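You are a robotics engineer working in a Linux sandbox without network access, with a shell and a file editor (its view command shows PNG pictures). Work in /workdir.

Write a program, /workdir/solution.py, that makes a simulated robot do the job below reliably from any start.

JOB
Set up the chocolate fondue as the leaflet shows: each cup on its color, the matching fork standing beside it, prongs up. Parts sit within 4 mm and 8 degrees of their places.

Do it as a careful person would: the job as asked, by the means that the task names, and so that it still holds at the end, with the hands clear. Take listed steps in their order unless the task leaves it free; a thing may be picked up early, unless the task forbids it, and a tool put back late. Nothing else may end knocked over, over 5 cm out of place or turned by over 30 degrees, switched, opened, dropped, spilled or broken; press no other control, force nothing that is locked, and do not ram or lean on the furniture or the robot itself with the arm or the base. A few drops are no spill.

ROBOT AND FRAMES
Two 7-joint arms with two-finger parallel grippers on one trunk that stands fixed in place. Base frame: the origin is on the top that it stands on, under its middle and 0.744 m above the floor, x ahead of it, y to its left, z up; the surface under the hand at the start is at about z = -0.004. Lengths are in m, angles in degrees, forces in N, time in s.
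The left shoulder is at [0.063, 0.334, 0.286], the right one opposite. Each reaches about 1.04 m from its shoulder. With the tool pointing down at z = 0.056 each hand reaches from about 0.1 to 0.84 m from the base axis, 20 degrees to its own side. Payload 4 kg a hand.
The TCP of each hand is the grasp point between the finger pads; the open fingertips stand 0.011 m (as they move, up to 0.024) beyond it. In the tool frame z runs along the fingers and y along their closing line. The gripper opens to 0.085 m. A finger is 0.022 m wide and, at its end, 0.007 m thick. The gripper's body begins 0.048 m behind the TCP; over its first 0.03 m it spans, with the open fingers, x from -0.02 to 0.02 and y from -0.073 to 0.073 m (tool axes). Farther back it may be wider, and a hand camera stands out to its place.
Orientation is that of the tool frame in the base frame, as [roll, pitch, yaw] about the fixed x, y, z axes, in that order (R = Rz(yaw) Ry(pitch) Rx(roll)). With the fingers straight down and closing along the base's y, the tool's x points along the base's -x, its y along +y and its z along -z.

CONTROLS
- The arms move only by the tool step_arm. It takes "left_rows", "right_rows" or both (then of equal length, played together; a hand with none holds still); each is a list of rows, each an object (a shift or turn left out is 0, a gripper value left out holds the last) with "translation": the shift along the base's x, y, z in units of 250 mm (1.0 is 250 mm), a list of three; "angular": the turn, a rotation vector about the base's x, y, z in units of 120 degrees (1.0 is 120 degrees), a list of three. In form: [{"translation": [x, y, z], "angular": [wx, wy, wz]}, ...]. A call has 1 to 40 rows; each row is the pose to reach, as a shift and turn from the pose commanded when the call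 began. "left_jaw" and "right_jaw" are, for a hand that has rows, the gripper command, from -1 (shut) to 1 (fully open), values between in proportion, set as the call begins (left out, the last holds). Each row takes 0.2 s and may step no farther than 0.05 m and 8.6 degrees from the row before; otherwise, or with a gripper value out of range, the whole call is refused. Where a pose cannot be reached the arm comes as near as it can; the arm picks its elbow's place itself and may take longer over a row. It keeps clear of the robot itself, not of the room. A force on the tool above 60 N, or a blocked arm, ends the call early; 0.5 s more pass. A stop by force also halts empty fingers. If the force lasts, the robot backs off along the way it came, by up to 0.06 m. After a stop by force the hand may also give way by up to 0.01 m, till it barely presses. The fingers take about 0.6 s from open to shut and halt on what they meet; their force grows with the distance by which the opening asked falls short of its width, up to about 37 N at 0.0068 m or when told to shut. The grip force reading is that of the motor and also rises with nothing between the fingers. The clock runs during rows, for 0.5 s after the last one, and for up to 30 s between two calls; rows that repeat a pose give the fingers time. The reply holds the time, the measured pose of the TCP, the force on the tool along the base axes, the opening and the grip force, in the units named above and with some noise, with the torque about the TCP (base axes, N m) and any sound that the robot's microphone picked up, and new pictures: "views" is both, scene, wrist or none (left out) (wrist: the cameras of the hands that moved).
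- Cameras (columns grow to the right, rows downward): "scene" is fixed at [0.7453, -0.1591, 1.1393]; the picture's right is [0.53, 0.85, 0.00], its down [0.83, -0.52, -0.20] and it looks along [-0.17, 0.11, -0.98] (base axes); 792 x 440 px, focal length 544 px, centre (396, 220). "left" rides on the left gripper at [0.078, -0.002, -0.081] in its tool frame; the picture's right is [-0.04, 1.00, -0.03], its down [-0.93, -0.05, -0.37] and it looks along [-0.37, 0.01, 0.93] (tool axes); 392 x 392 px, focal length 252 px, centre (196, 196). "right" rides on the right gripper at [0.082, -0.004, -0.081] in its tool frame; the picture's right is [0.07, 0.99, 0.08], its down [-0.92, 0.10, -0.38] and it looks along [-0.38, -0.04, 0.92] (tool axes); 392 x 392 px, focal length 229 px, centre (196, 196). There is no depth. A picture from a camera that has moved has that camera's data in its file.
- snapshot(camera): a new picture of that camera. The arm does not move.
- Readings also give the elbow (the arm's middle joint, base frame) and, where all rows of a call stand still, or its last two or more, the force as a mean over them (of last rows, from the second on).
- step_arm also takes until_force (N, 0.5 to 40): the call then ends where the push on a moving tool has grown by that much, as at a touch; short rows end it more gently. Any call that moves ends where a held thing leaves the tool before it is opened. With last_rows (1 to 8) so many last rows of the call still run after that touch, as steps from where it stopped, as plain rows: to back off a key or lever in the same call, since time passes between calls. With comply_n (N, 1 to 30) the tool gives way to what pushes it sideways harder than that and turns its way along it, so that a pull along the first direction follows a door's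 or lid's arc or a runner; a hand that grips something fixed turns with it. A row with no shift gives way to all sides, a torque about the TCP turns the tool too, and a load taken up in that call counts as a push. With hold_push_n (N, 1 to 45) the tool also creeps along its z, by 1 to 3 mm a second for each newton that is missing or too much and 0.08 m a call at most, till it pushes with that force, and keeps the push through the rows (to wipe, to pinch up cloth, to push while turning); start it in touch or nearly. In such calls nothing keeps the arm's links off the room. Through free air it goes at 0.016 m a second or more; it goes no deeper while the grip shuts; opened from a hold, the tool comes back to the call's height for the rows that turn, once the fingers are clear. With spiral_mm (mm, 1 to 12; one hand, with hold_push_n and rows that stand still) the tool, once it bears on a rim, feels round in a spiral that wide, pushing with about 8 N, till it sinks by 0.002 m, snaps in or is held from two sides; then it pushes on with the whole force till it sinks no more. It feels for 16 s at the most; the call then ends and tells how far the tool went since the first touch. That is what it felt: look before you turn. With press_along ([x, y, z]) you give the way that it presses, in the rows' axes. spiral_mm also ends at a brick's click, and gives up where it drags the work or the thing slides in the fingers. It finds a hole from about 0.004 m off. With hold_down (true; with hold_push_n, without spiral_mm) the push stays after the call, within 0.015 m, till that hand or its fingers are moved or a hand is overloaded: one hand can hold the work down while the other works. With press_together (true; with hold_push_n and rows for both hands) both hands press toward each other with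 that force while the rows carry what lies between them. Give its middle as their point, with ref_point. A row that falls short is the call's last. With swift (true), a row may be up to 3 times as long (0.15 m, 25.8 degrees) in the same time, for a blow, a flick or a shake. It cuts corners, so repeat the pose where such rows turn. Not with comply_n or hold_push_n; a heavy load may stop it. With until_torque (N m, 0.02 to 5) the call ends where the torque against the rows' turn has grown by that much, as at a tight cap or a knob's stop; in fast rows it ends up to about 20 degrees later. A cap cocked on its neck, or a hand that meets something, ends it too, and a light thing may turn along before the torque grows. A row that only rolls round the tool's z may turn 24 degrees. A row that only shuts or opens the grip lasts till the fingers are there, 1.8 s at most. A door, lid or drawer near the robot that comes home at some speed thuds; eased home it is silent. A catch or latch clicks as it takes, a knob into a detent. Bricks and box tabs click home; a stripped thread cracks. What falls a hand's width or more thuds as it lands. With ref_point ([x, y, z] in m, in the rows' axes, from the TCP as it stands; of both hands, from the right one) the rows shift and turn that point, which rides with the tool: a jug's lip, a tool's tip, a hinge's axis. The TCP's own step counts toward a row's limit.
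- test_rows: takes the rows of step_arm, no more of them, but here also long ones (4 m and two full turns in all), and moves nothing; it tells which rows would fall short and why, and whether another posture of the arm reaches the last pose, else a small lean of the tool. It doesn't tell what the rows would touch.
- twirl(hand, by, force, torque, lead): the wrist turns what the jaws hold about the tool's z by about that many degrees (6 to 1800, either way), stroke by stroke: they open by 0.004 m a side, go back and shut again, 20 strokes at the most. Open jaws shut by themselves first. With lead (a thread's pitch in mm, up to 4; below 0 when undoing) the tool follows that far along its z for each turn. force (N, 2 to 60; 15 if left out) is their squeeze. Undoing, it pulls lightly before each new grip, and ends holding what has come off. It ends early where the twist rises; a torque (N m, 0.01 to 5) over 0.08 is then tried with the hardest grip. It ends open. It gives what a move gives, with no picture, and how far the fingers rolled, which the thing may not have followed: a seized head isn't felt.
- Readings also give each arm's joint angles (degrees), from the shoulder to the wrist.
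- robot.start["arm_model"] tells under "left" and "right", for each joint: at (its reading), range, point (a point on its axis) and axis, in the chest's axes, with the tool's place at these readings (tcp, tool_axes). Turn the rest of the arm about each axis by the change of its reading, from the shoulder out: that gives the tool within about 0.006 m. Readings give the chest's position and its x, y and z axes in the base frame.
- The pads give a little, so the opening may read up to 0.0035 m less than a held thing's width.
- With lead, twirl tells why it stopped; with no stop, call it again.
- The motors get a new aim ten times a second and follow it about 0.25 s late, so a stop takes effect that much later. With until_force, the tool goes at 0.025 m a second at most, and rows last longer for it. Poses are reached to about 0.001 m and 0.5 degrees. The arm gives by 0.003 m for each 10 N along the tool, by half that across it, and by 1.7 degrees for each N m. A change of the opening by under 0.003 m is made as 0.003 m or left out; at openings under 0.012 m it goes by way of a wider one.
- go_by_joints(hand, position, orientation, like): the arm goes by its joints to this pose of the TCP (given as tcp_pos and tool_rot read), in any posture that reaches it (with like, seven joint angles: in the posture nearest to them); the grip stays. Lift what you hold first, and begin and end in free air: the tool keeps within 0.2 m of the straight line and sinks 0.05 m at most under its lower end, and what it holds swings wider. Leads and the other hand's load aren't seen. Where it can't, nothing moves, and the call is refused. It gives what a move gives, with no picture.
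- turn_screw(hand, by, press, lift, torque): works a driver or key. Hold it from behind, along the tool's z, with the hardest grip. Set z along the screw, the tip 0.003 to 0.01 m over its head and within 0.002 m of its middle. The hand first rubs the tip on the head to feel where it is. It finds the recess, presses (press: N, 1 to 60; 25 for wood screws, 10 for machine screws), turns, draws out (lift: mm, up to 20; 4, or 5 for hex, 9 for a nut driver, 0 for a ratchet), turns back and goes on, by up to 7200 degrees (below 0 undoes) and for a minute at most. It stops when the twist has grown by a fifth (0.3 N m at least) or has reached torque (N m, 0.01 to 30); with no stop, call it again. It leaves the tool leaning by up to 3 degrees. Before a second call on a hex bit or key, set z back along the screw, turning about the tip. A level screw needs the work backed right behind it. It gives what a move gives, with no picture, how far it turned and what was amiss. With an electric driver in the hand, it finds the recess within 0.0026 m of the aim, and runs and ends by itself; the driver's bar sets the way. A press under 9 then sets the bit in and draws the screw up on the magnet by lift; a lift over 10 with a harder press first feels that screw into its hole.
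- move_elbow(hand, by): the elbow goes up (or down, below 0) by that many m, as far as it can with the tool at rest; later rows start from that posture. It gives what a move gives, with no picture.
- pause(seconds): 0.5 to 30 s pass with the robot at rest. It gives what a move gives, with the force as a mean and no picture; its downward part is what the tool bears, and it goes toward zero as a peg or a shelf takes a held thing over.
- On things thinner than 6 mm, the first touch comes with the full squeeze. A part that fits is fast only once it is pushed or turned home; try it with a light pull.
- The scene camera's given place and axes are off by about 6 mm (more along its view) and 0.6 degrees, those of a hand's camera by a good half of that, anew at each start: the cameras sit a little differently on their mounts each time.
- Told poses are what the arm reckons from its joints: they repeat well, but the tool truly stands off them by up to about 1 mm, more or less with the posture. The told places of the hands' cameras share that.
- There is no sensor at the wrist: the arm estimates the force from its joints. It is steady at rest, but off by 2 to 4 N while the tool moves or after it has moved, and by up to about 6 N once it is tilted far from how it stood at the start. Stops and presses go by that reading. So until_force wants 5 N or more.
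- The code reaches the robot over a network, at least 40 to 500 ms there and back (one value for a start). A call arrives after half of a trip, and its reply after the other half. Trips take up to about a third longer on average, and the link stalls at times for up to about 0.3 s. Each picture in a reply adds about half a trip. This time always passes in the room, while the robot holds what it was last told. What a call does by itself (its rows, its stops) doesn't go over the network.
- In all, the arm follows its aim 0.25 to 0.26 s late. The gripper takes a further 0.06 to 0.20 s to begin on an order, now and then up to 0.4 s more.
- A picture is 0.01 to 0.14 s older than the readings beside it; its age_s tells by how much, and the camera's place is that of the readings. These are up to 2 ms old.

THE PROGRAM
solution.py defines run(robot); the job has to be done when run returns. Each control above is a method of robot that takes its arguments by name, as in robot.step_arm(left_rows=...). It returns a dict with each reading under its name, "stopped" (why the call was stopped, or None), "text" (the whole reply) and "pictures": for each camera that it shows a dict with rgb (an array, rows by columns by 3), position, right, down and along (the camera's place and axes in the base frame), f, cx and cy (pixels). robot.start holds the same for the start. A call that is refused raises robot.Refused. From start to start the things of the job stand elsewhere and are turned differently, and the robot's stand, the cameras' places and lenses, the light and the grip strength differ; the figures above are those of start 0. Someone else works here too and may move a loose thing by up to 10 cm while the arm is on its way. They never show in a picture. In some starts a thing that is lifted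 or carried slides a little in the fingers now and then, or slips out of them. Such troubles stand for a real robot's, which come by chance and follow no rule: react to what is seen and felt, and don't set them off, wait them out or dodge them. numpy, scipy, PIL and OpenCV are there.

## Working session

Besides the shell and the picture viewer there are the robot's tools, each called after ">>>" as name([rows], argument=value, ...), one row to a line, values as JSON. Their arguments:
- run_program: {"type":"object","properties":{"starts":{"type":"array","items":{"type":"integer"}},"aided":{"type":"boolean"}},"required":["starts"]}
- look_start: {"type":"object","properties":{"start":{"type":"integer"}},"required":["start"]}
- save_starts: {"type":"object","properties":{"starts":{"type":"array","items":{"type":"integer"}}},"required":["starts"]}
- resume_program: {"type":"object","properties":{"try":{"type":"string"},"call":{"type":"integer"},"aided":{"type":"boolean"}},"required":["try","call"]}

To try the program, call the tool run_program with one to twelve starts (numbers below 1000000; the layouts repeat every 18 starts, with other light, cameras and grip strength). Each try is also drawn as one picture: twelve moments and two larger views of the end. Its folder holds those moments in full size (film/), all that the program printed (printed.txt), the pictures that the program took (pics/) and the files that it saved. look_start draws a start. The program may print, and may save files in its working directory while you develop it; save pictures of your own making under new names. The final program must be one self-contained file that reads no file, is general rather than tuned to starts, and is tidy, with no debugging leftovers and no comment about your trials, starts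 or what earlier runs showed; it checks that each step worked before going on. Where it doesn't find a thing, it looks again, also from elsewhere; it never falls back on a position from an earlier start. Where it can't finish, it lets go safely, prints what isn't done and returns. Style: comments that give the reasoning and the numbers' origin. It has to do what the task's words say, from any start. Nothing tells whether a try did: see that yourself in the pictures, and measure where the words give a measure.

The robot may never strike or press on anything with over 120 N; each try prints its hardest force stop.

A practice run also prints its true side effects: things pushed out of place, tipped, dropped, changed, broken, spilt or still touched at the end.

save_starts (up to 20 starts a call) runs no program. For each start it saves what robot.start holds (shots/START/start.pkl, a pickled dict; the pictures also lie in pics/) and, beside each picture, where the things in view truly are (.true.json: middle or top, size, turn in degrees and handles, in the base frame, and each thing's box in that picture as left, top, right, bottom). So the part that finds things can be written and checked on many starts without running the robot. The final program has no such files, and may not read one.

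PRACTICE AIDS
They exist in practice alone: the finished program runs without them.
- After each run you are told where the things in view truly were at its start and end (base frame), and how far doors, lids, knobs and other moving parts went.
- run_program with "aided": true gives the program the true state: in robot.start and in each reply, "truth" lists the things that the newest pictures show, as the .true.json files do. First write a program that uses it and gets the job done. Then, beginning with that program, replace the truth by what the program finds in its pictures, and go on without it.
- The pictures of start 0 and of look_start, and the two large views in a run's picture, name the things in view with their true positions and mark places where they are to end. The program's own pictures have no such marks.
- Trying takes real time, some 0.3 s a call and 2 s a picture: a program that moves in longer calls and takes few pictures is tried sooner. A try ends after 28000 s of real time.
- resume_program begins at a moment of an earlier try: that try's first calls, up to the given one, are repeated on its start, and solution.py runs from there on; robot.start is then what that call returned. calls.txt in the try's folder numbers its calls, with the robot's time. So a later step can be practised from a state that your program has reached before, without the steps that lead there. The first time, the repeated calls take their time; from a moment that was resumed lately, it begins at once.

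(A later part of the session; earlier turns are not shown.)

```bash
cd /workdir && ls dev && wc -l dev/p*.py && cat dev/p1_geom.py dev/p2_kin.py dev/p3_shapes.py
```

```text
ba0.py
base0.py
cal.pkl
exp_base.py
lg.sh
meas.py
mont.py
off.py
ortho_all.py
p1_geom.py
p2_kin.py
p3_shapes.py
p4_arm.py
p5_view.py
p6_fit.py
p7_board.py
p8_kinds.py
p9_scene.py
pa_plan.py
scene100.pkl
scene101.pkl
scene102.pkl
scene106.pkl
scene107.pkl
scene91.pkl
scene92.pkl
scene94.pkl
scene96.pkl
sh.py
t_cal.py
t_find.py
t_scene.py
t_shape.py
x_collect.py
   81 dev/p1_geom.py
   94 dev/p2_kin.py
   78 dev/p3_shapes.py
  167 dev/p4_arm.py
   91 dev/p5_view.py
  168 dev/p6_fit.py
   75 dev/p7_board.py
   63 dev/p8_kinds.py
  189 dev/p9_scene.py
   93 dev/pa_plan.py
 1099 total
import collections
import itertools

import cv2
import numpy as np
from scipy import ndimage
from scipy.optimize import least_squares, linear_sum_assignment
from scipy.spatial.transform import Rotation

MM = 0.001
X, Y, Z = np.eye(3)
DOWN = np.diag([-1.0, 1.0, -1.0])  # the tool with its fingers down, closing along the base's y


# ---------------------------------------------------------------- geometry

def unit(v):
    v = np.asarray(v, float)
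    return v / np.maximum(np.linalg.norm(v, axis=-1, keepdims=True), 1e-12)


def norm(v):
    return np.sqrt(np.einsum("...i,...i", v, v))


def wrap(degrees, period=360.0):
    return (degrees + period / 2) % period - period / 2


def turn(axis, degrees):
    return cv2.Rodrigues(unit(axis) * np.radians(degrees))[0]


def rotvec(matrix):
    """Rotation vector in degrees."""
    return Rotation.from_matrix(matrix).as_rotvec(degrees=True)


def heading(v):
    return float(np.degrees(np.arctan2(v[1], v[0])))


def angle_between(a, b):
    return float(np.degrees(np.arccos(np.clip(unit(a) @ unit(b), -1, 1))))


def swing(a, b):
    """The smallest rotation that takes direction a to direction b."""
    axis = np.cross(a, b)
    if norm(axis) < 1e-9:
        axis = np.cross(a, X if abs(a[0]) < 0.9 else Y)
    return turn(axis, angle_between(a, b))


class Pose:
    """A rigid placement: pose @ pose chains two of them, pose(points) carries points along."""

    def __init__(self, p=(0, 0, 0), R=np.eye(3)):
        self.p, self.R = np.array(p, float), np.array(R, float)

    def __matmul__(self, other):
        return Pose(self.p + self.R @ other.p, self.R @ other.R)

    def __call__(self, points):
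        return np.asarray(points) @ self.R.T + self.p

    def inverse(self):
        return Pose(-self.p @ self.R, self.R.T)

    def shifted(self, by):
        return Pose(self.p + by, self.R)

    def nudged(self, six):
        """Shifted by six[:3] (m) and turned by six[3:] (rad), along its own axes."""
        return self @ Pose(six[:3], cv2.Rodrigues(np.array(six[3:6], float))[0])

    @property
    def axis(self):
        return self.R[:, 2]


# ---------------------------------------------------------------- the arm's joints

def about(axis, degrees):
    """A stack of rotations about the y or z axis."""
    c, s = np.cos(np.radians(degrees)), np.sin(np.radians(degrees))
    i, j, k = (2, 0, 1) if axis == "y" else (0, 1, 2)
    R = np.zeros(c.shape + (3, 3))
    R[..., i, i], R[..., i, j], R[..., j, i], R[..., j, j], R[..., k, k] = c, -s, s, c, 1
    return R


class Chain:
    """An arm as ball joint, elbow, ball joint, with the lengths and senses of its told model.

    This leaves out side offsets of about 1 cm. It only has to tell which poses are in reach and
    in which posture; the robot solves the exact angles itself."""

    SWIVELS = np.array([0.0, 20, -20, 40, -40, 60, -60])  # of the elbow, from straight up
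    MARGINS = np.array([15.0, 10, 15, 6, 15, 9, 18])  # kept to the joints' limits, degrees
    LEAST_BEND = 24.0  # a straighter elbow makes small tool moves into large joint moves

    def __init__(self, model, chest):
        point, axis = chest(model["point"]), np.array(model["axis"]) @ chest.R.T
        tcp, at = chest(model["tcp"]), np.array(model["at"])
        self.shoulder = np.append(point[0, :2], point[1, 2])
        links = [point[3] - point[1], point[5] - point[3], tcp - point[5]]
        self.upper, self.fore, self.hand = norm(links)
        self.sense = np.ones(7)
        self.sense[::2] = np.sign(np.sum(axis[::2] * np.array([Z] + links), axis=1))
        limits = np.array(model["range"])
        self.low, self.high = limits[:, 0] + self.MARGINS, limits[:, 1] - self.MARGINS
        self.low[3] = self.LEAST_BEND
        self.flange = np.eye(3)
        self.flange = self.forward(at)[3].T @ chest.R @ np.array(model["tool_axes"]).T

    def forward(self, q):
        """Elbow, wrist, TCP and tool rotation at these readings."""
        a = np.moveaxis(q * self.sense, -1, 0)
        R = about("z", a[0]) @ about("y", a[1])
        elbow = self.shoulder + self.upper * R[..., 2]
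        R = R @ about("z", a[2]) @ about("y", a[3])
        wrist = elbow + self.fore * R[..., 2]
        R = R @ about("z", a[4]) @ about("y", a[5]) @ about("z", a[6]) @ self.flange
        return elbow, wrist, wrist + self.hand * R[..., 2], R

    def postures(self, p, R):
        """Joint angles [pose, swivel, 7] for stacked tool poses, and the degrees each has to spare."""
        reach = p - self.hand * R[..., 2] - self.shoulder
        d = norm(reach)[:, None, None]
        along = unit(reach)[:, None]
        up = unit(Z - along * along[..., 2:])
        swivel = np.radians(self.SWIVELS)[:, None]
        out = up * np.cos(swivel) + np.cross(along, up) * np.sin(swivel)
        foot = (self.upper ** 2 - self.fore ** 2 + d ** 2) / (2 * d)
        upper = along * foot + out * np.sqrt(np.maximum(self.upper ** 2 - foot ** 2, 0))
        tool = (R @ self.flange.T)[:, None]
        frame, angles = np.eye(3), []
        for link in (upper, reach[:, None] - upper, np.broadcast_to(tool[..., 2], upper.shape)):
            v = (unit(link)[..., None, :] @ frame)[..., 0, :]
            angles += [np.degrees(np.arctan2(v[..., 1], v[..., 0])),
                       np.degrees(np.arccos(np.clip(v[..., 2], -1, 1)))]
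            if len(angles) != 4:  # of a ball joint's two solutions, the one that is less twisted
                flip = np.abs(angles[-2]) > 120
                angles[-2:] = wrap(angles[-2] + 180 * flip), np.where(flip, -1, 1) * angles[-1]
            frame = frame @ about("z", angles[-2]) @ about("y", angles[-1])
        roll = np.swapaxes(frame, -1, -2) @ tool
        angles.append(np.degrees(np.arctan2(roll[..., 1, 0], roll[..., 0, 0])))
        q = np.stack(angles, -1) * self.sense
        spare = np.minimum(q - self.low, self.high - q).min(-1)
        # With joint 6 near zero two axes line up, and joints 5 and 7 would whirl.
        return q, np.minimum(spare, np.abs(q[..., 5]) - 15)

    def easiest(self, p, R):
        """The best posture for each pose and its strain: near 0 at ease, infinite out of reach."""
        q, spare = self.postures(p, R)
        strain = (self.SWIVELS / 50) ** 2 + np.sum((q[..., 2::2] / (90, 200, 150)) ** 2, -1)
        strain += 2 * np.exp(-np.abs(spare) / 8)
        strain[spare < 0] = np.inf
        best = np.arange(len(p)), strain.argmin(1)
        return q[best], strain[best]

    def within_reach(self, pose):
        """The pose, drawn toward the shoulder as far as it takes to keep the elbow bent."""
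        reach = pose.p - self.hand * pose.axis - self.shoulder
        longest = norm(self.upper * Z + self.fore * turn(Y, self.LEAST_BEND) @ Z)
        return pose.shifted(-unit(reach) * max(norm(reach) - longest, 0))

    def sweep(self, start, q_start, end, q_end):
        """Joints, TCPs and tool rotations on the straight way in joint space between two poses."""
        q = np.linspace(q_start, q_end, int(np.abs(q_end - q_start).max() / 3) + 3)
        _, _, p, R = self.forward(q)
        return q, p + np.linspace(start.p - p[0], end.p - p[-1], len(q)), R


# ---------------------------------------------------------------- shapes

def circle(radius, z=0.0, count=32):
    a = (np.arange(count) + 0.5) * 2 * np.pi / count
    return np.stack([radius * np.cos(a), radius * np.sin(a), np.full(count, float(z))], 1)


class Solid:
    """A rectangle (half sides) grown by a radius that follows a (height, radius) profile.

    With no rectangle that is a turned shape. With a wall it is hollow and open at both ends."""

    def __init__(self, profile, half=(0, 0), wall=0.0, bore=0.0, place=Pose()):
        self.heights, self.radii = np.array(profile, float).T
        self.half, self.wall, self.bore, self.place = np.append(half, 0), wall, bore, place
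        self.points = np.vstack([self.ring(r, z) for z, r in profile])

    def scaled(self, by):
        return Solid(np.stack([self.heights, self.radii], 1) * by, self.half[:2] * by, self.wall * by,
                     self.bore * by, Pose(self.place.p * by, self.place.R))

    def ring(self, radius, z):
        ring = circle(radius, z)
        return self.place(ring + np.sign(circle(1)) * self.half)

    def distance(self, points):
        """From the surface; below 0 inside."""
        p = self.place.inverse()(points)
        corner = np.abs(p[..., :2]) - self.half[:2]
        out = norm(np.maximum(corner, 0)) + np.minimum(corner.max(-1), 0)
        out = out - np.interp(p[..., 2], self.heights, self.radii)
        if self.wall:
            out = np.maximum(out, -out - self.wall)
        if self.bore:
            out = np.maximum(out, self.bore - norm(p[..., :2]))
        over = np.maximum(self.heights[0] - p[..., 2], p[..., 2] - self.heights[-1])
        return np.hypot(np.maximum(out, 0), np.maximum(over, 0)) + np.minimum(np.maximum(out, over), 0)


def gaps(things, points, radii=0.0):
    """For each set of points or balls, its least distance from each thing; exact up to 4 cm."""
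    columns = []
    for thing in things:
        gap = np.ones(points.shape[:-1])
        near = norm(points - thing.pose.p) - radii < thing.kind.extent + 0.04
        if near.any():
            gap[near] = thing.kind.distance(thing.pose.inverse()(points[near]))
        columns.append(np.min(gap - radii, -1))
    return np.stack(columns, -1)


def fingertip(opening):
    """How far the tips stand beyond the TCP: 11 mm open, 24.5 mm shut, on links 57 mm long."""
    return np.sqrt(0.05715 ** 2 - (opening / 2 - 0.0055) ** 2) - 0.0326


def finger_balls(opening):
    """Rows of (x, y, z, radius) in the tool frame that fill both fingers and their linkages."""
    w, tip = opening / 2 / MM, fingertip(opening) / MM
    balls = [(x, w + 3.5, tip - 3.5, 3.5) for x in (-8, 0, 8)]
    balls += [(x, w + 6.5, tip - back, 6.5) for x in (-5.5, 0, 5.5) for back in (11, 20, 29)]
    for t in np.linspace(0, 1, 4):
        y, z = (1 - t) * (w + 13) + t * 58, (1 - t) * (tip - 48) - t * 75
        balls += [(x, y, z, 13) for x in (-7, 7)]
    balls = np.array(balls) * MM
    return np.vstack([balls, balls * (1, -1, 1, 1)])


def hand_balls(camera):
    """The rest of the hand, 5 to 10 mm oversize: palm, body, wrist, back box, camera and bracket."""
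    x, y, z = camera / MM
    return MM * np.array(
        [(0, side, -72, 24) for side in (-25, 0, 25)]
        + [(0, 0, -120, 46), (0, 0, -150, 46)] + [(0, 0, -back, 56) for back in (190, 230, 270, 310)]
        + [(-40, side, -back, 20) for side in (-15, 15) for back in (97, 112)]
        + [(x + 4, y, z - 14, 27), (55, 0, -112, 20)])
```

```bash
cd /workdir && cat dev/p4_arm.py dev/p5_view.py
```

```text
# ---------------------------------------------------------------- one arm

class Trouble(Exception):
    """A step did not go as planned; the caller looks again and tries anew."""


def tool_rotation(spin, tilt=0.0):
    """Fingers down and the camera on the side opposite the heading spin; tilt leans them toward it."""
    return turn(Z, spin) @ turn(Y, -tilt) @ DOWN


def stacked(poses):
    return np.array([pose.p for pose in poses]), np.array([pose.R for pose in poses])


def subdivide(poses, step):
    """The way through these poses, the first left out, in steps that a row may take."""
    rows = []
    for a, b in zip(poses, poses[1:]):
        w = rotvec(b.R @ a.R.T)
        count = int(np.ceil(max(norm(b.p - a.p) / step, norm(w) / 8.0) - 1e-6))
        rows += [Pose(a.p + t * (b.p - a.p), turn(w, t * norm(w)) @ a.R)
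                 for t in np.arange(1, count + 1) / max(count, 1)]
    return rows or poses[-1:]


class Arm:
    FULL_OPENING = 0.085
    TOUCH = 6.0  # N; the force reading wanders by up to 4 N
    ROOM = 0.018  # kept to everything on the way from place to place

    def __init__(self, robot, side):
        self.robot, self.side = robot, side
        start = robot.start
        chest = Pose(start["chest position"], np.array(start["chest axes"]).T)
        self.chain = Chain(start["arm_model"][side], chest)
        self.mount_error = np.zeros(6)  # of its camera, as Pose.nudged takes it
        self.offset = np.zeros(3)  # makes its readings agree with the other arm's
        self.load = None  # what it holds, with its pose in the tool frame
        self.read(start)
        self.camera = self.pose.inverse()(start["pictures"][side]["position"])
        self.balls = hand_balls(self.camera)
        # Rows count from the commanded pose. Following that, rather than the reading, keeps the
        # arm's half millimetre of scatter from adding up.
        self.aim = self.pose
        outward = np.sign(self.chain.shoulder[1])
        self.home = Pose(self.chain.shoulder + (0.38, 0.14 * outward, 0.05), tool_rotation(180))

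    def read(self, reply):
        def own(name):
            return np.array(reply[f"{self.side}_{name}"])

        rotation = Rotation.from_euler("xyz", own("tool_rot"), True).as_matrix()
        self.pose = Pose(own("tcp_pos") + self.offset, rotation)
        self.opening, self.joints = float(own("opening")), own("joint angles")

    def correct(self, mount_error, offset):
        self.pose, self.aim = (pose.shifted(offset - self.offset) for pose in (self.pose, self.aim))
        self.mount_error, self.offset = mount_error, offset

    def bearing(self, point):
        return heading(point - self.chain.shoulder)

    def picture(self):
        return View(self.robot.snapshot(camera=self.side)["pictures"][self.side], self)

    def play(self, rows, opening=None, **options):
        """Send these poses as rows. Returns why the robot stopped early, or None."""
        if opening is not None:
            options[self.side + "_jaw"] = float(np.clip(2 * opening / self.FULL_OPENING - 1, -1, 1))
        options[self.side + "_rows"] = [
            {"translation": ((row.p - self.aim.p) / 0.25).tolist(),
             "angular": (rotvec(row.R @ self.aim.R.T) / 120).tolist()} for row in rows]
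        reply = self.robot.step_arm(**options)
        self.read(reply)
        way = unit(rows[-1].p - self.aim.p)
        reached = self.aim.shifted(way * (way @ (self.pose.p - self.aim.p)))
        self.settle(reached if reply["stopped"] else rows[-1])
        return reply["stopped"]

    def settle(self, aim):
        """Take aim as the commanded pose, unless the reading shows that the arm is elsewhere."""
        off, turned = self.pose.p - aim.p, rotvec(self.pose.R @ aim.R.T)
        share = 0.2 if norm(off) < 3 * MM and norm(turned) < 1.5 else 1.0
        self.aim = Pose(aim.p + share * off, turn(turned, share * norm(turned)) @ aim.R)

    def move(self, *poses, step=0.04, opening=None):
        stopped = self.play(subdivide([self.aim, *poses], step), opening)
        if stopped:
            raise Trouble(stopped)

    def feel(self, pose):
        """Creep toward the pose until the tool meets something. Returns the way that is left."""
        way = unit(pose.p - self.aim.p)
        self.play(subdivide([self.aim, pose], 2 * MM), until_force=self.TOUCH)
        return float(way @ (pose.p - self.pose.p))

    def set_opening(self, opening):
        self.play([self.aim], opening)

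    def posture(self, pose, near=None):
        """The easiest joint angles for a pose or, if given, those that are nearest to near."""
        if near is None:
            return self.chain.easiest(*stacked([pose]))[0][0]
        q = self.chain.postures(*stacked([pose]))[0][0]
        return q[norm(q - near).argmin()]

    def go_by_joints(self, pose, like):
        """This takes no notice of the things on the table; travel() does."""
        angles = Rotation.from_matrix(pose.R).as_euler("xyz", True)
        try:
            reply = self.robot.go_by_joints(hand=self.side, position=(pose.p - self.offset).tolist(),
                                            orientation=angles.tolist(), like=like.tolist())
        except self.robot.Refused as refusal:
            raise Trouble(str(refusal)) from refusal
        self.read(reply)
        self.settle(pose)
        if reply["stopped"]:
            raise Trouble(reply["stopped"])

    def follow(self, q, p, R):
        """Run a sweep. The robot would pick a way of its own for one that bulges, so halve that."""
        bulge = p - np.linspace(p[0], p[-1], len(p))
        if len(q) > 4 and (norm(bulge).max() > 0.14 or bulge[:, 2].min() < -0.03):
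            half = len(q) // 2
            self.follow(q[:half + 1], p[:half + 1], R[:half + 1])
            self.follow(q[half:], p[half:], R[half:])
        else:
            self.go_by_joints(Pose(p[-1], R[-1]), q[-1])

    def clearance(self, q, p, R, things, openings, load=None):
        """For stacked postures and tool poses, the gap from hand, forearm and load to each thing."""
        balls = [self.balls] + [finger_balls(opening) for opening in openings]
        if load is not None:
            balls.append(np.pad(load.pose(load.kind.skin), ((0, 0), (0, 1))))
        balls = np.vstack(balls)
        elbow, wrist = self.chain.forward(q)[:2]
        forearm = np.stack([wrist + t * (elbow - wrist) for t in np.linspace(0.2, 1, 5)], 1)
        centres = np.hstack([p[:, None] + balls[:, :3] @ np.swapaxes(R, 1, 2), forearm])
        return gaps(things, centres, np.append(balls[:, 3], [0.065] * 5))

    def travel(self, goal, things):
        """Up, across and down to the goal, on the lowest clear way: a lost load then falls least."""
        def raised(pose, q, height):
            above = self.chain.within_reach(pose.shifted(Z * max(height - pose.p[2], 0)))
            return above, q + self.posture(above, q) - self.posture(pose, q)

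        start, end = (self.aim, self.joints), (goal, self.posture(goal))
        for height in np.arange(min(self.aim.p[2], goal.p[2]), 0.46, 0.015):
            up, over = raised(*start, height), raised(*end, height)
            legs = [self.chain.sweep(*a, *b) for a, b in ((start, up), (up, over), (end, over))]
            rise, across, fall = (self.clearance(*leg, things, [self.opening], self.load) for leg in legs)
            if across.min() > self.ROOM and all(np.all((gap > 0) | (gap[0] < 0.01)) for gap in (rise, fall)):
                break
        else:
            raise Trouble("there is no clear way")
        if height > self.aim.p[2] + 2 * MM:
            self.move(up[0])
        q, p, R = legs[1]
        R[-1] = goal.R
        self.follow(q, p, R)
        if norm(over[0].p - goal.p) > MM:
            self.move(goal)
        if norm(self.pose.p - goal.p) > 5 * MM:
            raise Trouble("the arm fell short")


# ---------------------------------------------------------------- pictures

def ramp(value, zero, one):
    return np.clip((value - zero) / (one - zero), 0, 1)


def sample(image, pixels):
    """The image's values at these (column, row) places, 0 outside it."""
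    flat = pixels.reshape(-1, 2)
    grid = np.zeros((len(flat) // 256 + 1, 256, 2), np.float32)
    grid.reshape(-1, 2)[:len(flat)] = flat
    values = cv2.remap(image, grid, None, cv2.INTER_LINEAR).reshape((-1,) + image.shape[2:])
    return values[:len(flat)].reshape(pixels.shape[:-1] + image.shape[2:])


# Hue, its spread under colour casts, and least saturation. Wood has the hues of the warm three,
# but a saturation under 0.65.
COLOURS = {"red": (-2, 15, 0.6), "orange": (22, 10, 0.66), "yellow": (50, 16, 0.66),
           "green": (125, 40, 0.35), "blue": (218, 28, 0.4), "purple": (288, 35, 0.35)}


class View:
    """A hand camera's picture, with the means to go between it and the room."""

    def __init__(self, picture, arm):
        self.arm = arm
        axes = np.array([picture["right"], picture["down"], picture["along"]]).T
        self.told = Pose(picture["position"], axes)
        self.pose = self.corrected(arm.mount_error, arm.offset)
        self.f, self.centre = picture["f"], np.array([picture["cx"], picture["cy"]]) - 0.5
        self.rgb = cv2.GaussianBlur(np.asarray(picture["rgb"], np.float32), (0, 0), 0.7)
        self.tints = {}

        rows, columns = self.rgb.shape[:2]
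        pixels = np.stack(np.meshgrid(np.arange(columns), np.arange(rows)), -1)
        rays = unit(np.dstack([(pixels - self.centre) / self.f, np.ones((rows, columns))]))
        self.free = np.ones((rows, columns), np.uint8)  # 0 where the hand is in the way
        to_camera = self.pose.inverse() @ arm.pose
        for *centre, radius in np.vstack([finger_balls(arm.opening), arm.balls[:3]]):
            centre = to_camera(centre)
            self.free[rays @ centre > np.sqrt(centre @ centre - (radius + MM) ** 2)] = 0

    def corrected(self, mount_error, offset):
        return self.told.nudged(mount_error).shifted(offset)

    def project(self, points, pose=None):
        local = (pose or self.pose).inverse()(points)
        return local[..., :2] / np.maximum(local[..., 2:], 0.01) * self.f + self.centre

    def tint(self, look):
        """For each pixel, from 0 to 255, how well it suits a colour, "dark", "grey", "wood" or "any"."""
        if look not in self.tints:
            hue, saturation, value = cv2.split(cv2.cvtColor(self.rgb, cv2.COLOR_RGB2HSV))
            value = value / np.percentile(value[self.free > 0], 70)
            if look in COLOURS:
                middle, spread, vivid = COLOURS[look]
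                tint = (ramp(np.abs(wrap(hue - middle)), spread + 3, spread - 3)
                        * ramp(saturation, vivid - 0.1, vivid + 0.05))
            elif look == "dark":
                tint = ramp(value, 0.65, 0.4) * ramp(saturation * value, 0.22, 0.1)
            elif look == "grey":
                tint = ramp(saturation, 0.55, 0.25)
            elif look == "wood":
                tint = ramp(np.abs(hue - 38), 22, 12) * ramp(np.abs(saturation - 0.5), 0.28, 0.15)
            else:
                tint = np.ones_like(value)
            self.tints[look] = (255 * tint).astype(np.uint8)
        return self.tints[look]

    def border(self, look, inside, outside):
        """From 0 to 1, how well these pairs of pixels show the border of a thing with that look."""
        a, b = sample(self.rgb, inside), sample(self.rgb, outside)
        own, other = (sample(self.tint(look), pixels) / np.float32(255) for pixels in (inside, outside))
        step = np.maximum(norm(b) - norm(a), 0) if look == "dark" else norm(b - a)
        if look in ("grey", "any"):  # steel on steel shows only as a thin line
            step = np.maximum(step, norm(2 * sample(self.rgb, (inside + outside) / 2) - a - b))
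        step = (step / (0.04 * norm(a + b) + 7)) ** 2  # 1 for a step that is just above the grain
        return step / (1 + step) * np.clip(own - 2 * np.maximum(other - own, 0), 0, 1)

    def uncovered(self, things, point):
        """The free pixels, less those of the things that are nearer to the camera than the point."""
        free = self.free.copy()
        for thing in things:
            if 0.03 < (thing.centre - self.pose.p) @ self.pose.axis and (
                    point is None or norm(thing.centre - self.pose.p) < norm(point - self.pose.p)):
                for solid in thing.kind.solids:
                    pixels = self.project(thing.pose(solid.points)).round().astype(np.int32)
                    cv2.fillConvexPoly(free, cv2.convexHull(pixels), 0)
        return free
```

```bash
cd /workdir && cat dev/p6_fit.py dev/p7_board.py
```

```text
# ---------------------------------------------------------------- finding things in pictures

def outline(points, pose, view, most=60):
    """Evenly spaced ones of these points on their silhouette, with its normals in the picture."""
    pixels = view.project(pose(points))
    hull = cv2.convexHull(pixels.astype(np.float32), returnPoints=False)[:, 0]
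    hull = np.append(hull, hull[0])
    sides = np.diff(pixels[hull], axis=0)
    way = np.append(0, np.cumsum(norm(sides) + 1e-9))
    count = int(np.clip(way[-1] / 2.5, 8, most))
    at = (np.arange(count) + 0.5) * way[-1] / count
    on = np.stack([np.interp(at, way, points[hull, k]) for k in range(3)], 1)
    return on, unit(sides[np.searchsorted(way, at) - 1])[:, ::-1] * (1, -1)


def likeness(features, pose, shifts, views, slack=2.0):
    """For each shift of the pose, the share of the features' outlines that the pictures show."""
    shown, visible = np.zeros(len(shifts)), np.full(len(shifts), 10.0)  # a glimpse proves little
    for view, (points, look) in itertools.product(views, features):
        on, normals = outline(points, pose, view, 28)
        pixels = view.project(pose(on) + shifts[:, None])
        free = sample(view.free, pixels)
        shown += np.sum(free * view.border(look, pixels - slack * normals, pixels + slack * normals), 1)
        visible += free.sum(1)
    return shown / visible


class Edges:
    """The edges that a picture shows across a thing's expected outline, up to reach pixels off."""

    def __init__(self, features, pose, view, free, reach):
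        self.view, self.steps = view, np.arange(-reach, reach + 0.1, 0.5)
        columns = []
        for points, look in features:
            on, normals = outline(points, pose, view)
            pixels = view.project(pose(on))
            seen = (sample(free, pixels - 2 * normals) & sample(free, pixels + 2 * normals)) > 0
            on, normals, pixels = on[seen], normals[seen], pixels[seen]
            n = normals[:, None]
            across = pixels[:, None] + n * self.steps[:, None]
            before, here, after = (norm(sample(view.rgb, across + n * (t + 1))
                                        - sample(view.rgb, across + n * (t - 1))) for t in (-0.5, 0, 0.5))
            weights = view.border(look, across - 2 * n, across + 2 * n) * (here > before) * (here >= after)
            summit = (after - before) / np.maximum(2 * here - before - after, 1e-3) / 4
            columns.append((on, pixels, normals, weights, self.steps + np.clip(summit, -0.25, 0.25)))
        self.points, self.pixels, self.normals, self.weights, self.offsets = map(np.vstack, zip(*columns))

    def moved(self, pose, camera=None):
        """How far outward each point of the outline lies with the thing at this pose."""
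        return np.sum((self.view.project(pose(self.points), camera) - self.pixels) * self.normals, 1)

    def nearest(self, moved, width=1.2):
        """Offset and weight of the best edge about that far outward of each point."""
        weights = self.weights * np.exp(-0.5 * ((self.offsets - moved[:, None]) / width) ** 4)
        best = np.arange(len(moved)), weights.argmax(1)
        return self.offsets[best], weights[best]


def fit(features, pose, views, spread, pivot, covers=()):
    """Lay the features' outlines on the pictures' edges. Returns the pose and the share that fits.

    spread is how far the pose may be off: three shifts (mm) along the pivot's axes and three
    turns (degrees) about them. covers are the pictures' usable pixels, if not all free ones."""
    spread = np.append(np.multiply(spread[:3], MM), np.radians(spread[3:]))
    covers = covers or [view.free for view in views]
    random = np.random.default_rng(0)

    def posed(x):
        return pivot.nudged(x[:6] * spread) @ pivot.inverse() @ pose

    def linearised(x, reach):
        edges = [Edges(features, posed(x), view, free, reach) for view, free in zip(views, covers)]
        slopes = [np.concatenate([e.moved(posed(x + 1e-3 * d)) for e in edges]) / 1e-3 for d in np.eye(7)]
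        slopes[6] += 0.3  # a seventh unknown: blur makes an outline some tenths of a pixel wider
        return edges, np.stack(slopes, 1)

    x = np.zeros(7)
    slopes = linearised(x, 1)[1] if views else []
    if len(slopes) < 8:
        return pose, 0.0

    # First a random search over the whole spread, since the nearest edge is often a wrong one.
    reach = int(np.clip(2.5 * norm(slopes).max(), 3, 40))
    edges, slopes = linearised(x, reach)
    table = np.pad(np.vstack([e.weights for e in edges]), ((0, 0), (4, 4)))
    table = ndimage.grey_dilation(table, structure=-np.abs(np.arange(-3.0, 4))[None] ** 2 / 12)
    tries = x[None]
    for width in (1.0, 0.4, 0.15, 0.05):
        tries = np.vstack([tries, np.resize(tries, (1500, 7)) + width * random.normal(size=(1500, 7))])
        column = np.clip(np.rint(2 * (tries @ slopes.T + reach) + 4), 0, table.shape[1] - 1).astype(int)
        merit = table[np.arange(len(table)), column].mean(1) - 0.008 * np.sum(tries ** 2, 1)
        tries = tries[np.argsort(-merit)[:12]]
    x = tries[0]

    # Then least squares. Neighbouring points err alike, so each counts as good to 1 pixel only.
    for _ in range(3):
        edges, slopes = linearised(x, 3)
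        offsets, weights = np.hstack([e.nearest(np.full(len(e.points), 0.3 * x[6])) for e in edges])
        weighted = slopes.T * weights
        x = x + np.linalg.solve(weighted @ slopes + np.eye(7), weighted @ (offsets - 0.3 * x[6]) - x)
    return posed(x), float(weights.sum() / (len(weights) + 4))


def best_views(views, point, most=6):
    """The nearest of the views that show this point."""
    showing = [view for view in views if sample(view.free, view.project(point))]
    return sorted(showing, key=lambda view: norm(view.pose.p - point))[:most]


def spun(pose, degrees, point):
    """The pose turned about the vertical through the point."""
    return Pose(point, turn(Z, degrees)) @ pose.shifted(-np.asarray(point))


def candidates(kind, attitude, spins, views, area, others, count):
    """Sweep a thing in this attitude over the area. Returns its likeliest distinct poses."""
    step = kind.grid
    xs, ys = (np.arange(low, high, step) for low, high in zip(*area))
    places = np.stack(np.meshgrid(xs, ys, [0.0]), -1).reshape(-1, 3)
    tinted, visible = np.zeros(len(places)), np.full(len(places), 0.1)
    for view, point in itertools.product(views, attitude(kind.core)):
        pixels = view.project(places + point)
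        tinted += sample(view.tint(kind.look) * view.free, pixels) / 255
        visible += sample(view.free, pixels)
    places = places[tinted / visible > 0.4]
    foot = attitude(kind.middle) * (1, 1, 0) + Z * attitude.p[2]
    places = places[gaps(others, (places + foot + Z * 4 * MM)[:, None]).min(1) > 0]

    # Within a tile of 20 grid steps a thing shows a camera much the same silhouette.
    tiles = np.floor(places / (20 * step)) @ (1, 1000, 0)
    found = []
    for tile in np.unique(tiles):
        here = places[tiles == tile]
        middle = here.mean(0)
        near = best_views(views, attitude(kind.middle) + middle)
        for spin in spins:
            pose = Pose(middle, turn(Z, spin)) @ attitude
            merit = likeness(kind.features, pose, here - middle, near, step / (1.4 * MM))
            found += [(merit[k], pose.shifted(here[k] - middle)) for k in np.argsort(-merit)[:12]]
    distinct = []
    for _, pose in sorted(found, key=lambda f: -f[0]):
        if all(norm(pose(kind.middle) - other(kind.middle)) > 4 * step for other in distinct):
            distinct.append(pose)
            if len(distinct) == count:
                break
    return distinct


def find(kind, attitude, views, area, others, count=5):
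    """Where things of this kind may stand or lie in this attitude, as (share that fits, pose)."""
    lying = abs(attitude.axis[2]) < 0.7
    period = kind.period or 360 * lying
    stride = np.degrees(1.2 * kind.grid / norm(kind.solids[0].points - kind.middle).max())
    loose = 0.7 * kind.grid / MM
    found = []
    for pose in candidates(kind, attitude, np.arange(0, period or 1, stride), views, area, others, count):
        near = best_views(views, pose(kind.middle))
        spread = loose, loose, 2, 0, 0, stride * bool(period)
        pose, share = fit(kind.features, pose, near, spread, Pose(pose(kind.middle)))
        if kind.pointer:
            ways = [spun(pose, spin, pose(kind.middle)) for spin in range(0, 360, 180 if lying else 2)]
            pose = max(ways, key=lambda way: likeness(kind.pointer, way, np.zeros((1, 3)), near, 1.3))
            spread = 4, 4, 0.5, 0, 0, 3
            pose, share = fit(kind.features + kind.pointer, pose, near, spread, Pose(pose(kind.middle)))
        found.append((share, pose))
    return sorted(found, key=lambda f: -f[0])


# ---------------------------------------------------------------- the board

# Places on the board's top from its middle, in mm at full size. Its x runs along it.
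WELLS = np.array([(end * 111.6, side * 64, 0) for end in (-1, 1) for side in (1, 0, -1)])
FORK_HOLES = np.array([(end * 161, side * 64, 0) for end in (-1, 1) for side in (1, 0, -1)])
POST_HOLES = np.array([(end * 46, side * 46, 0) for end in (-1, 1) for side in (1, -1)])


def hole_features(size, holes=np.vstack([FORK_HOLES, POST_HOLES])):
    return [((circle(6.2) + hole) * size, "dark") for hole in holes]


def locate_board(views, area, height, size):
    """Find the six coloured spots. Returns the board's rough pose, their colours and the merit."""
    step = 4 * MM
    xs, ys = (np.arange(low, high, step) for low, high in zip(*area))
    places = np.stack(np.meshgrid(xs, ys, [height], indexing="ij"), -1)[:, :, 0]
    tints, visible = np.zeros((len(COLOURS),) + places.shape[:2]), 0.1
    for view in views:
        pixels = view.project(places)
        tints += [sample(view.tint(colour) * view.free, pixels) / 255 for colour in COLOURS]
        visible = visible + sample(view.free, pixels)
    # A spot is 7 steps across, with other colours around it.
    spots = ndimage.uniform_filter(tints / visible, (1, 7, 7))
    spots = spots - ndimage.uniform_filter(spots, (1, 17, 17))
    any_spot, found = spots.max(0), []
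    for spin in np.arange(0, 180, 1.5):
        cells = np.rint(WELLS * size @ turn(Z, spin).T / step).astype(int)[:, :2]
        merit = np.mean([np.roll(any_spot, -cell, (0, 1)) for cell in cells], 0)
        at = np.unravel_index(merit.argmax(), merit.shape)
        found.append((merit[at], Pose(places[at], turn(Z, spin)), (cells + at) % merit.shape))
    merit, pose, cells = max(found, key=lambda f: f[0])
    order = linear_sum_assignment(-spots[:, cells[:, 0], cells[:, 1]].T)[1]
    colours = [list(COLOURS)[k] for k in order]
    if WELLS[colours.index("yellow"), 1] > 0:  # the leaflet has the pot's handle on yellow's side
        pose, colours = spun(pose, 180, pose.p), colours[::-1]
    return pose, colours, merit


def calibrate(arms, views, board, size):
    """From the board's holes in many pictures: its pose, the set's size and the cameras' errors.

    Returns the pose, the size and the share of the holes' outlines that then fit."""
    def unpack(x):
        offsets = np.zeros(3), x[17:20]
        return (board.nudged([*x[:3], 0, 0, x[3]]), 1 + x[4],
                {arm: (x[5 + 6 * k:11 + 6 * k], offsets[k]) for k, arm in enumerate(arms)})

    def misfit(x):
        pose, scale, errors = unpack(x)
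        pose = Pose(pose.p, pose.R * scale)
        return np.concatenate([x / prior] + [
            (e.moved(pose, e.view.corrected(*errors[e.view.arm])) - offsets) * np.sqrt(weights)
            for e, offsets, weights in matches])

    prior = np.array([0.02] * 3 + [0.1, 0.1] + ([0.004] * 3 + [0.007] * 3) * 2 + [0.001] * 3)
    features, x = hole_features(size), np.zeros(20)
    for spread in ((5, 5, 8, 0.5, 0.5, 2), (1, 1, 1, 0.2, 0.2, 0.3)):
        pose, scale, _ = unpack(x)
        matches = []
        for view in best_views(views, pose.p, len(views)):
            own, share = fit(features, Pose(pose.p, pose.R * scale), [view], spread, pose)
            if share > 0.4:
                edges = Edges(features, own, view, view.free, 3)
                matches.append((edges, *edges.nearest(edges.moved(own))))
        x = least_squares(misfit, x, loss="cauchy", x_scale=prior).x
        pose, scale, errors = unpack(x)
        for view in views:
            view.pose = view.corrected(*errors[view.arm])
    for arm in arms:
        arm.correct(*errors[arm])
    residuals = np.abs(misfit(x)[len(x):])
    return pose, size * scale, np.sum(residuals < 1) / (len(residuals) + 200)
```

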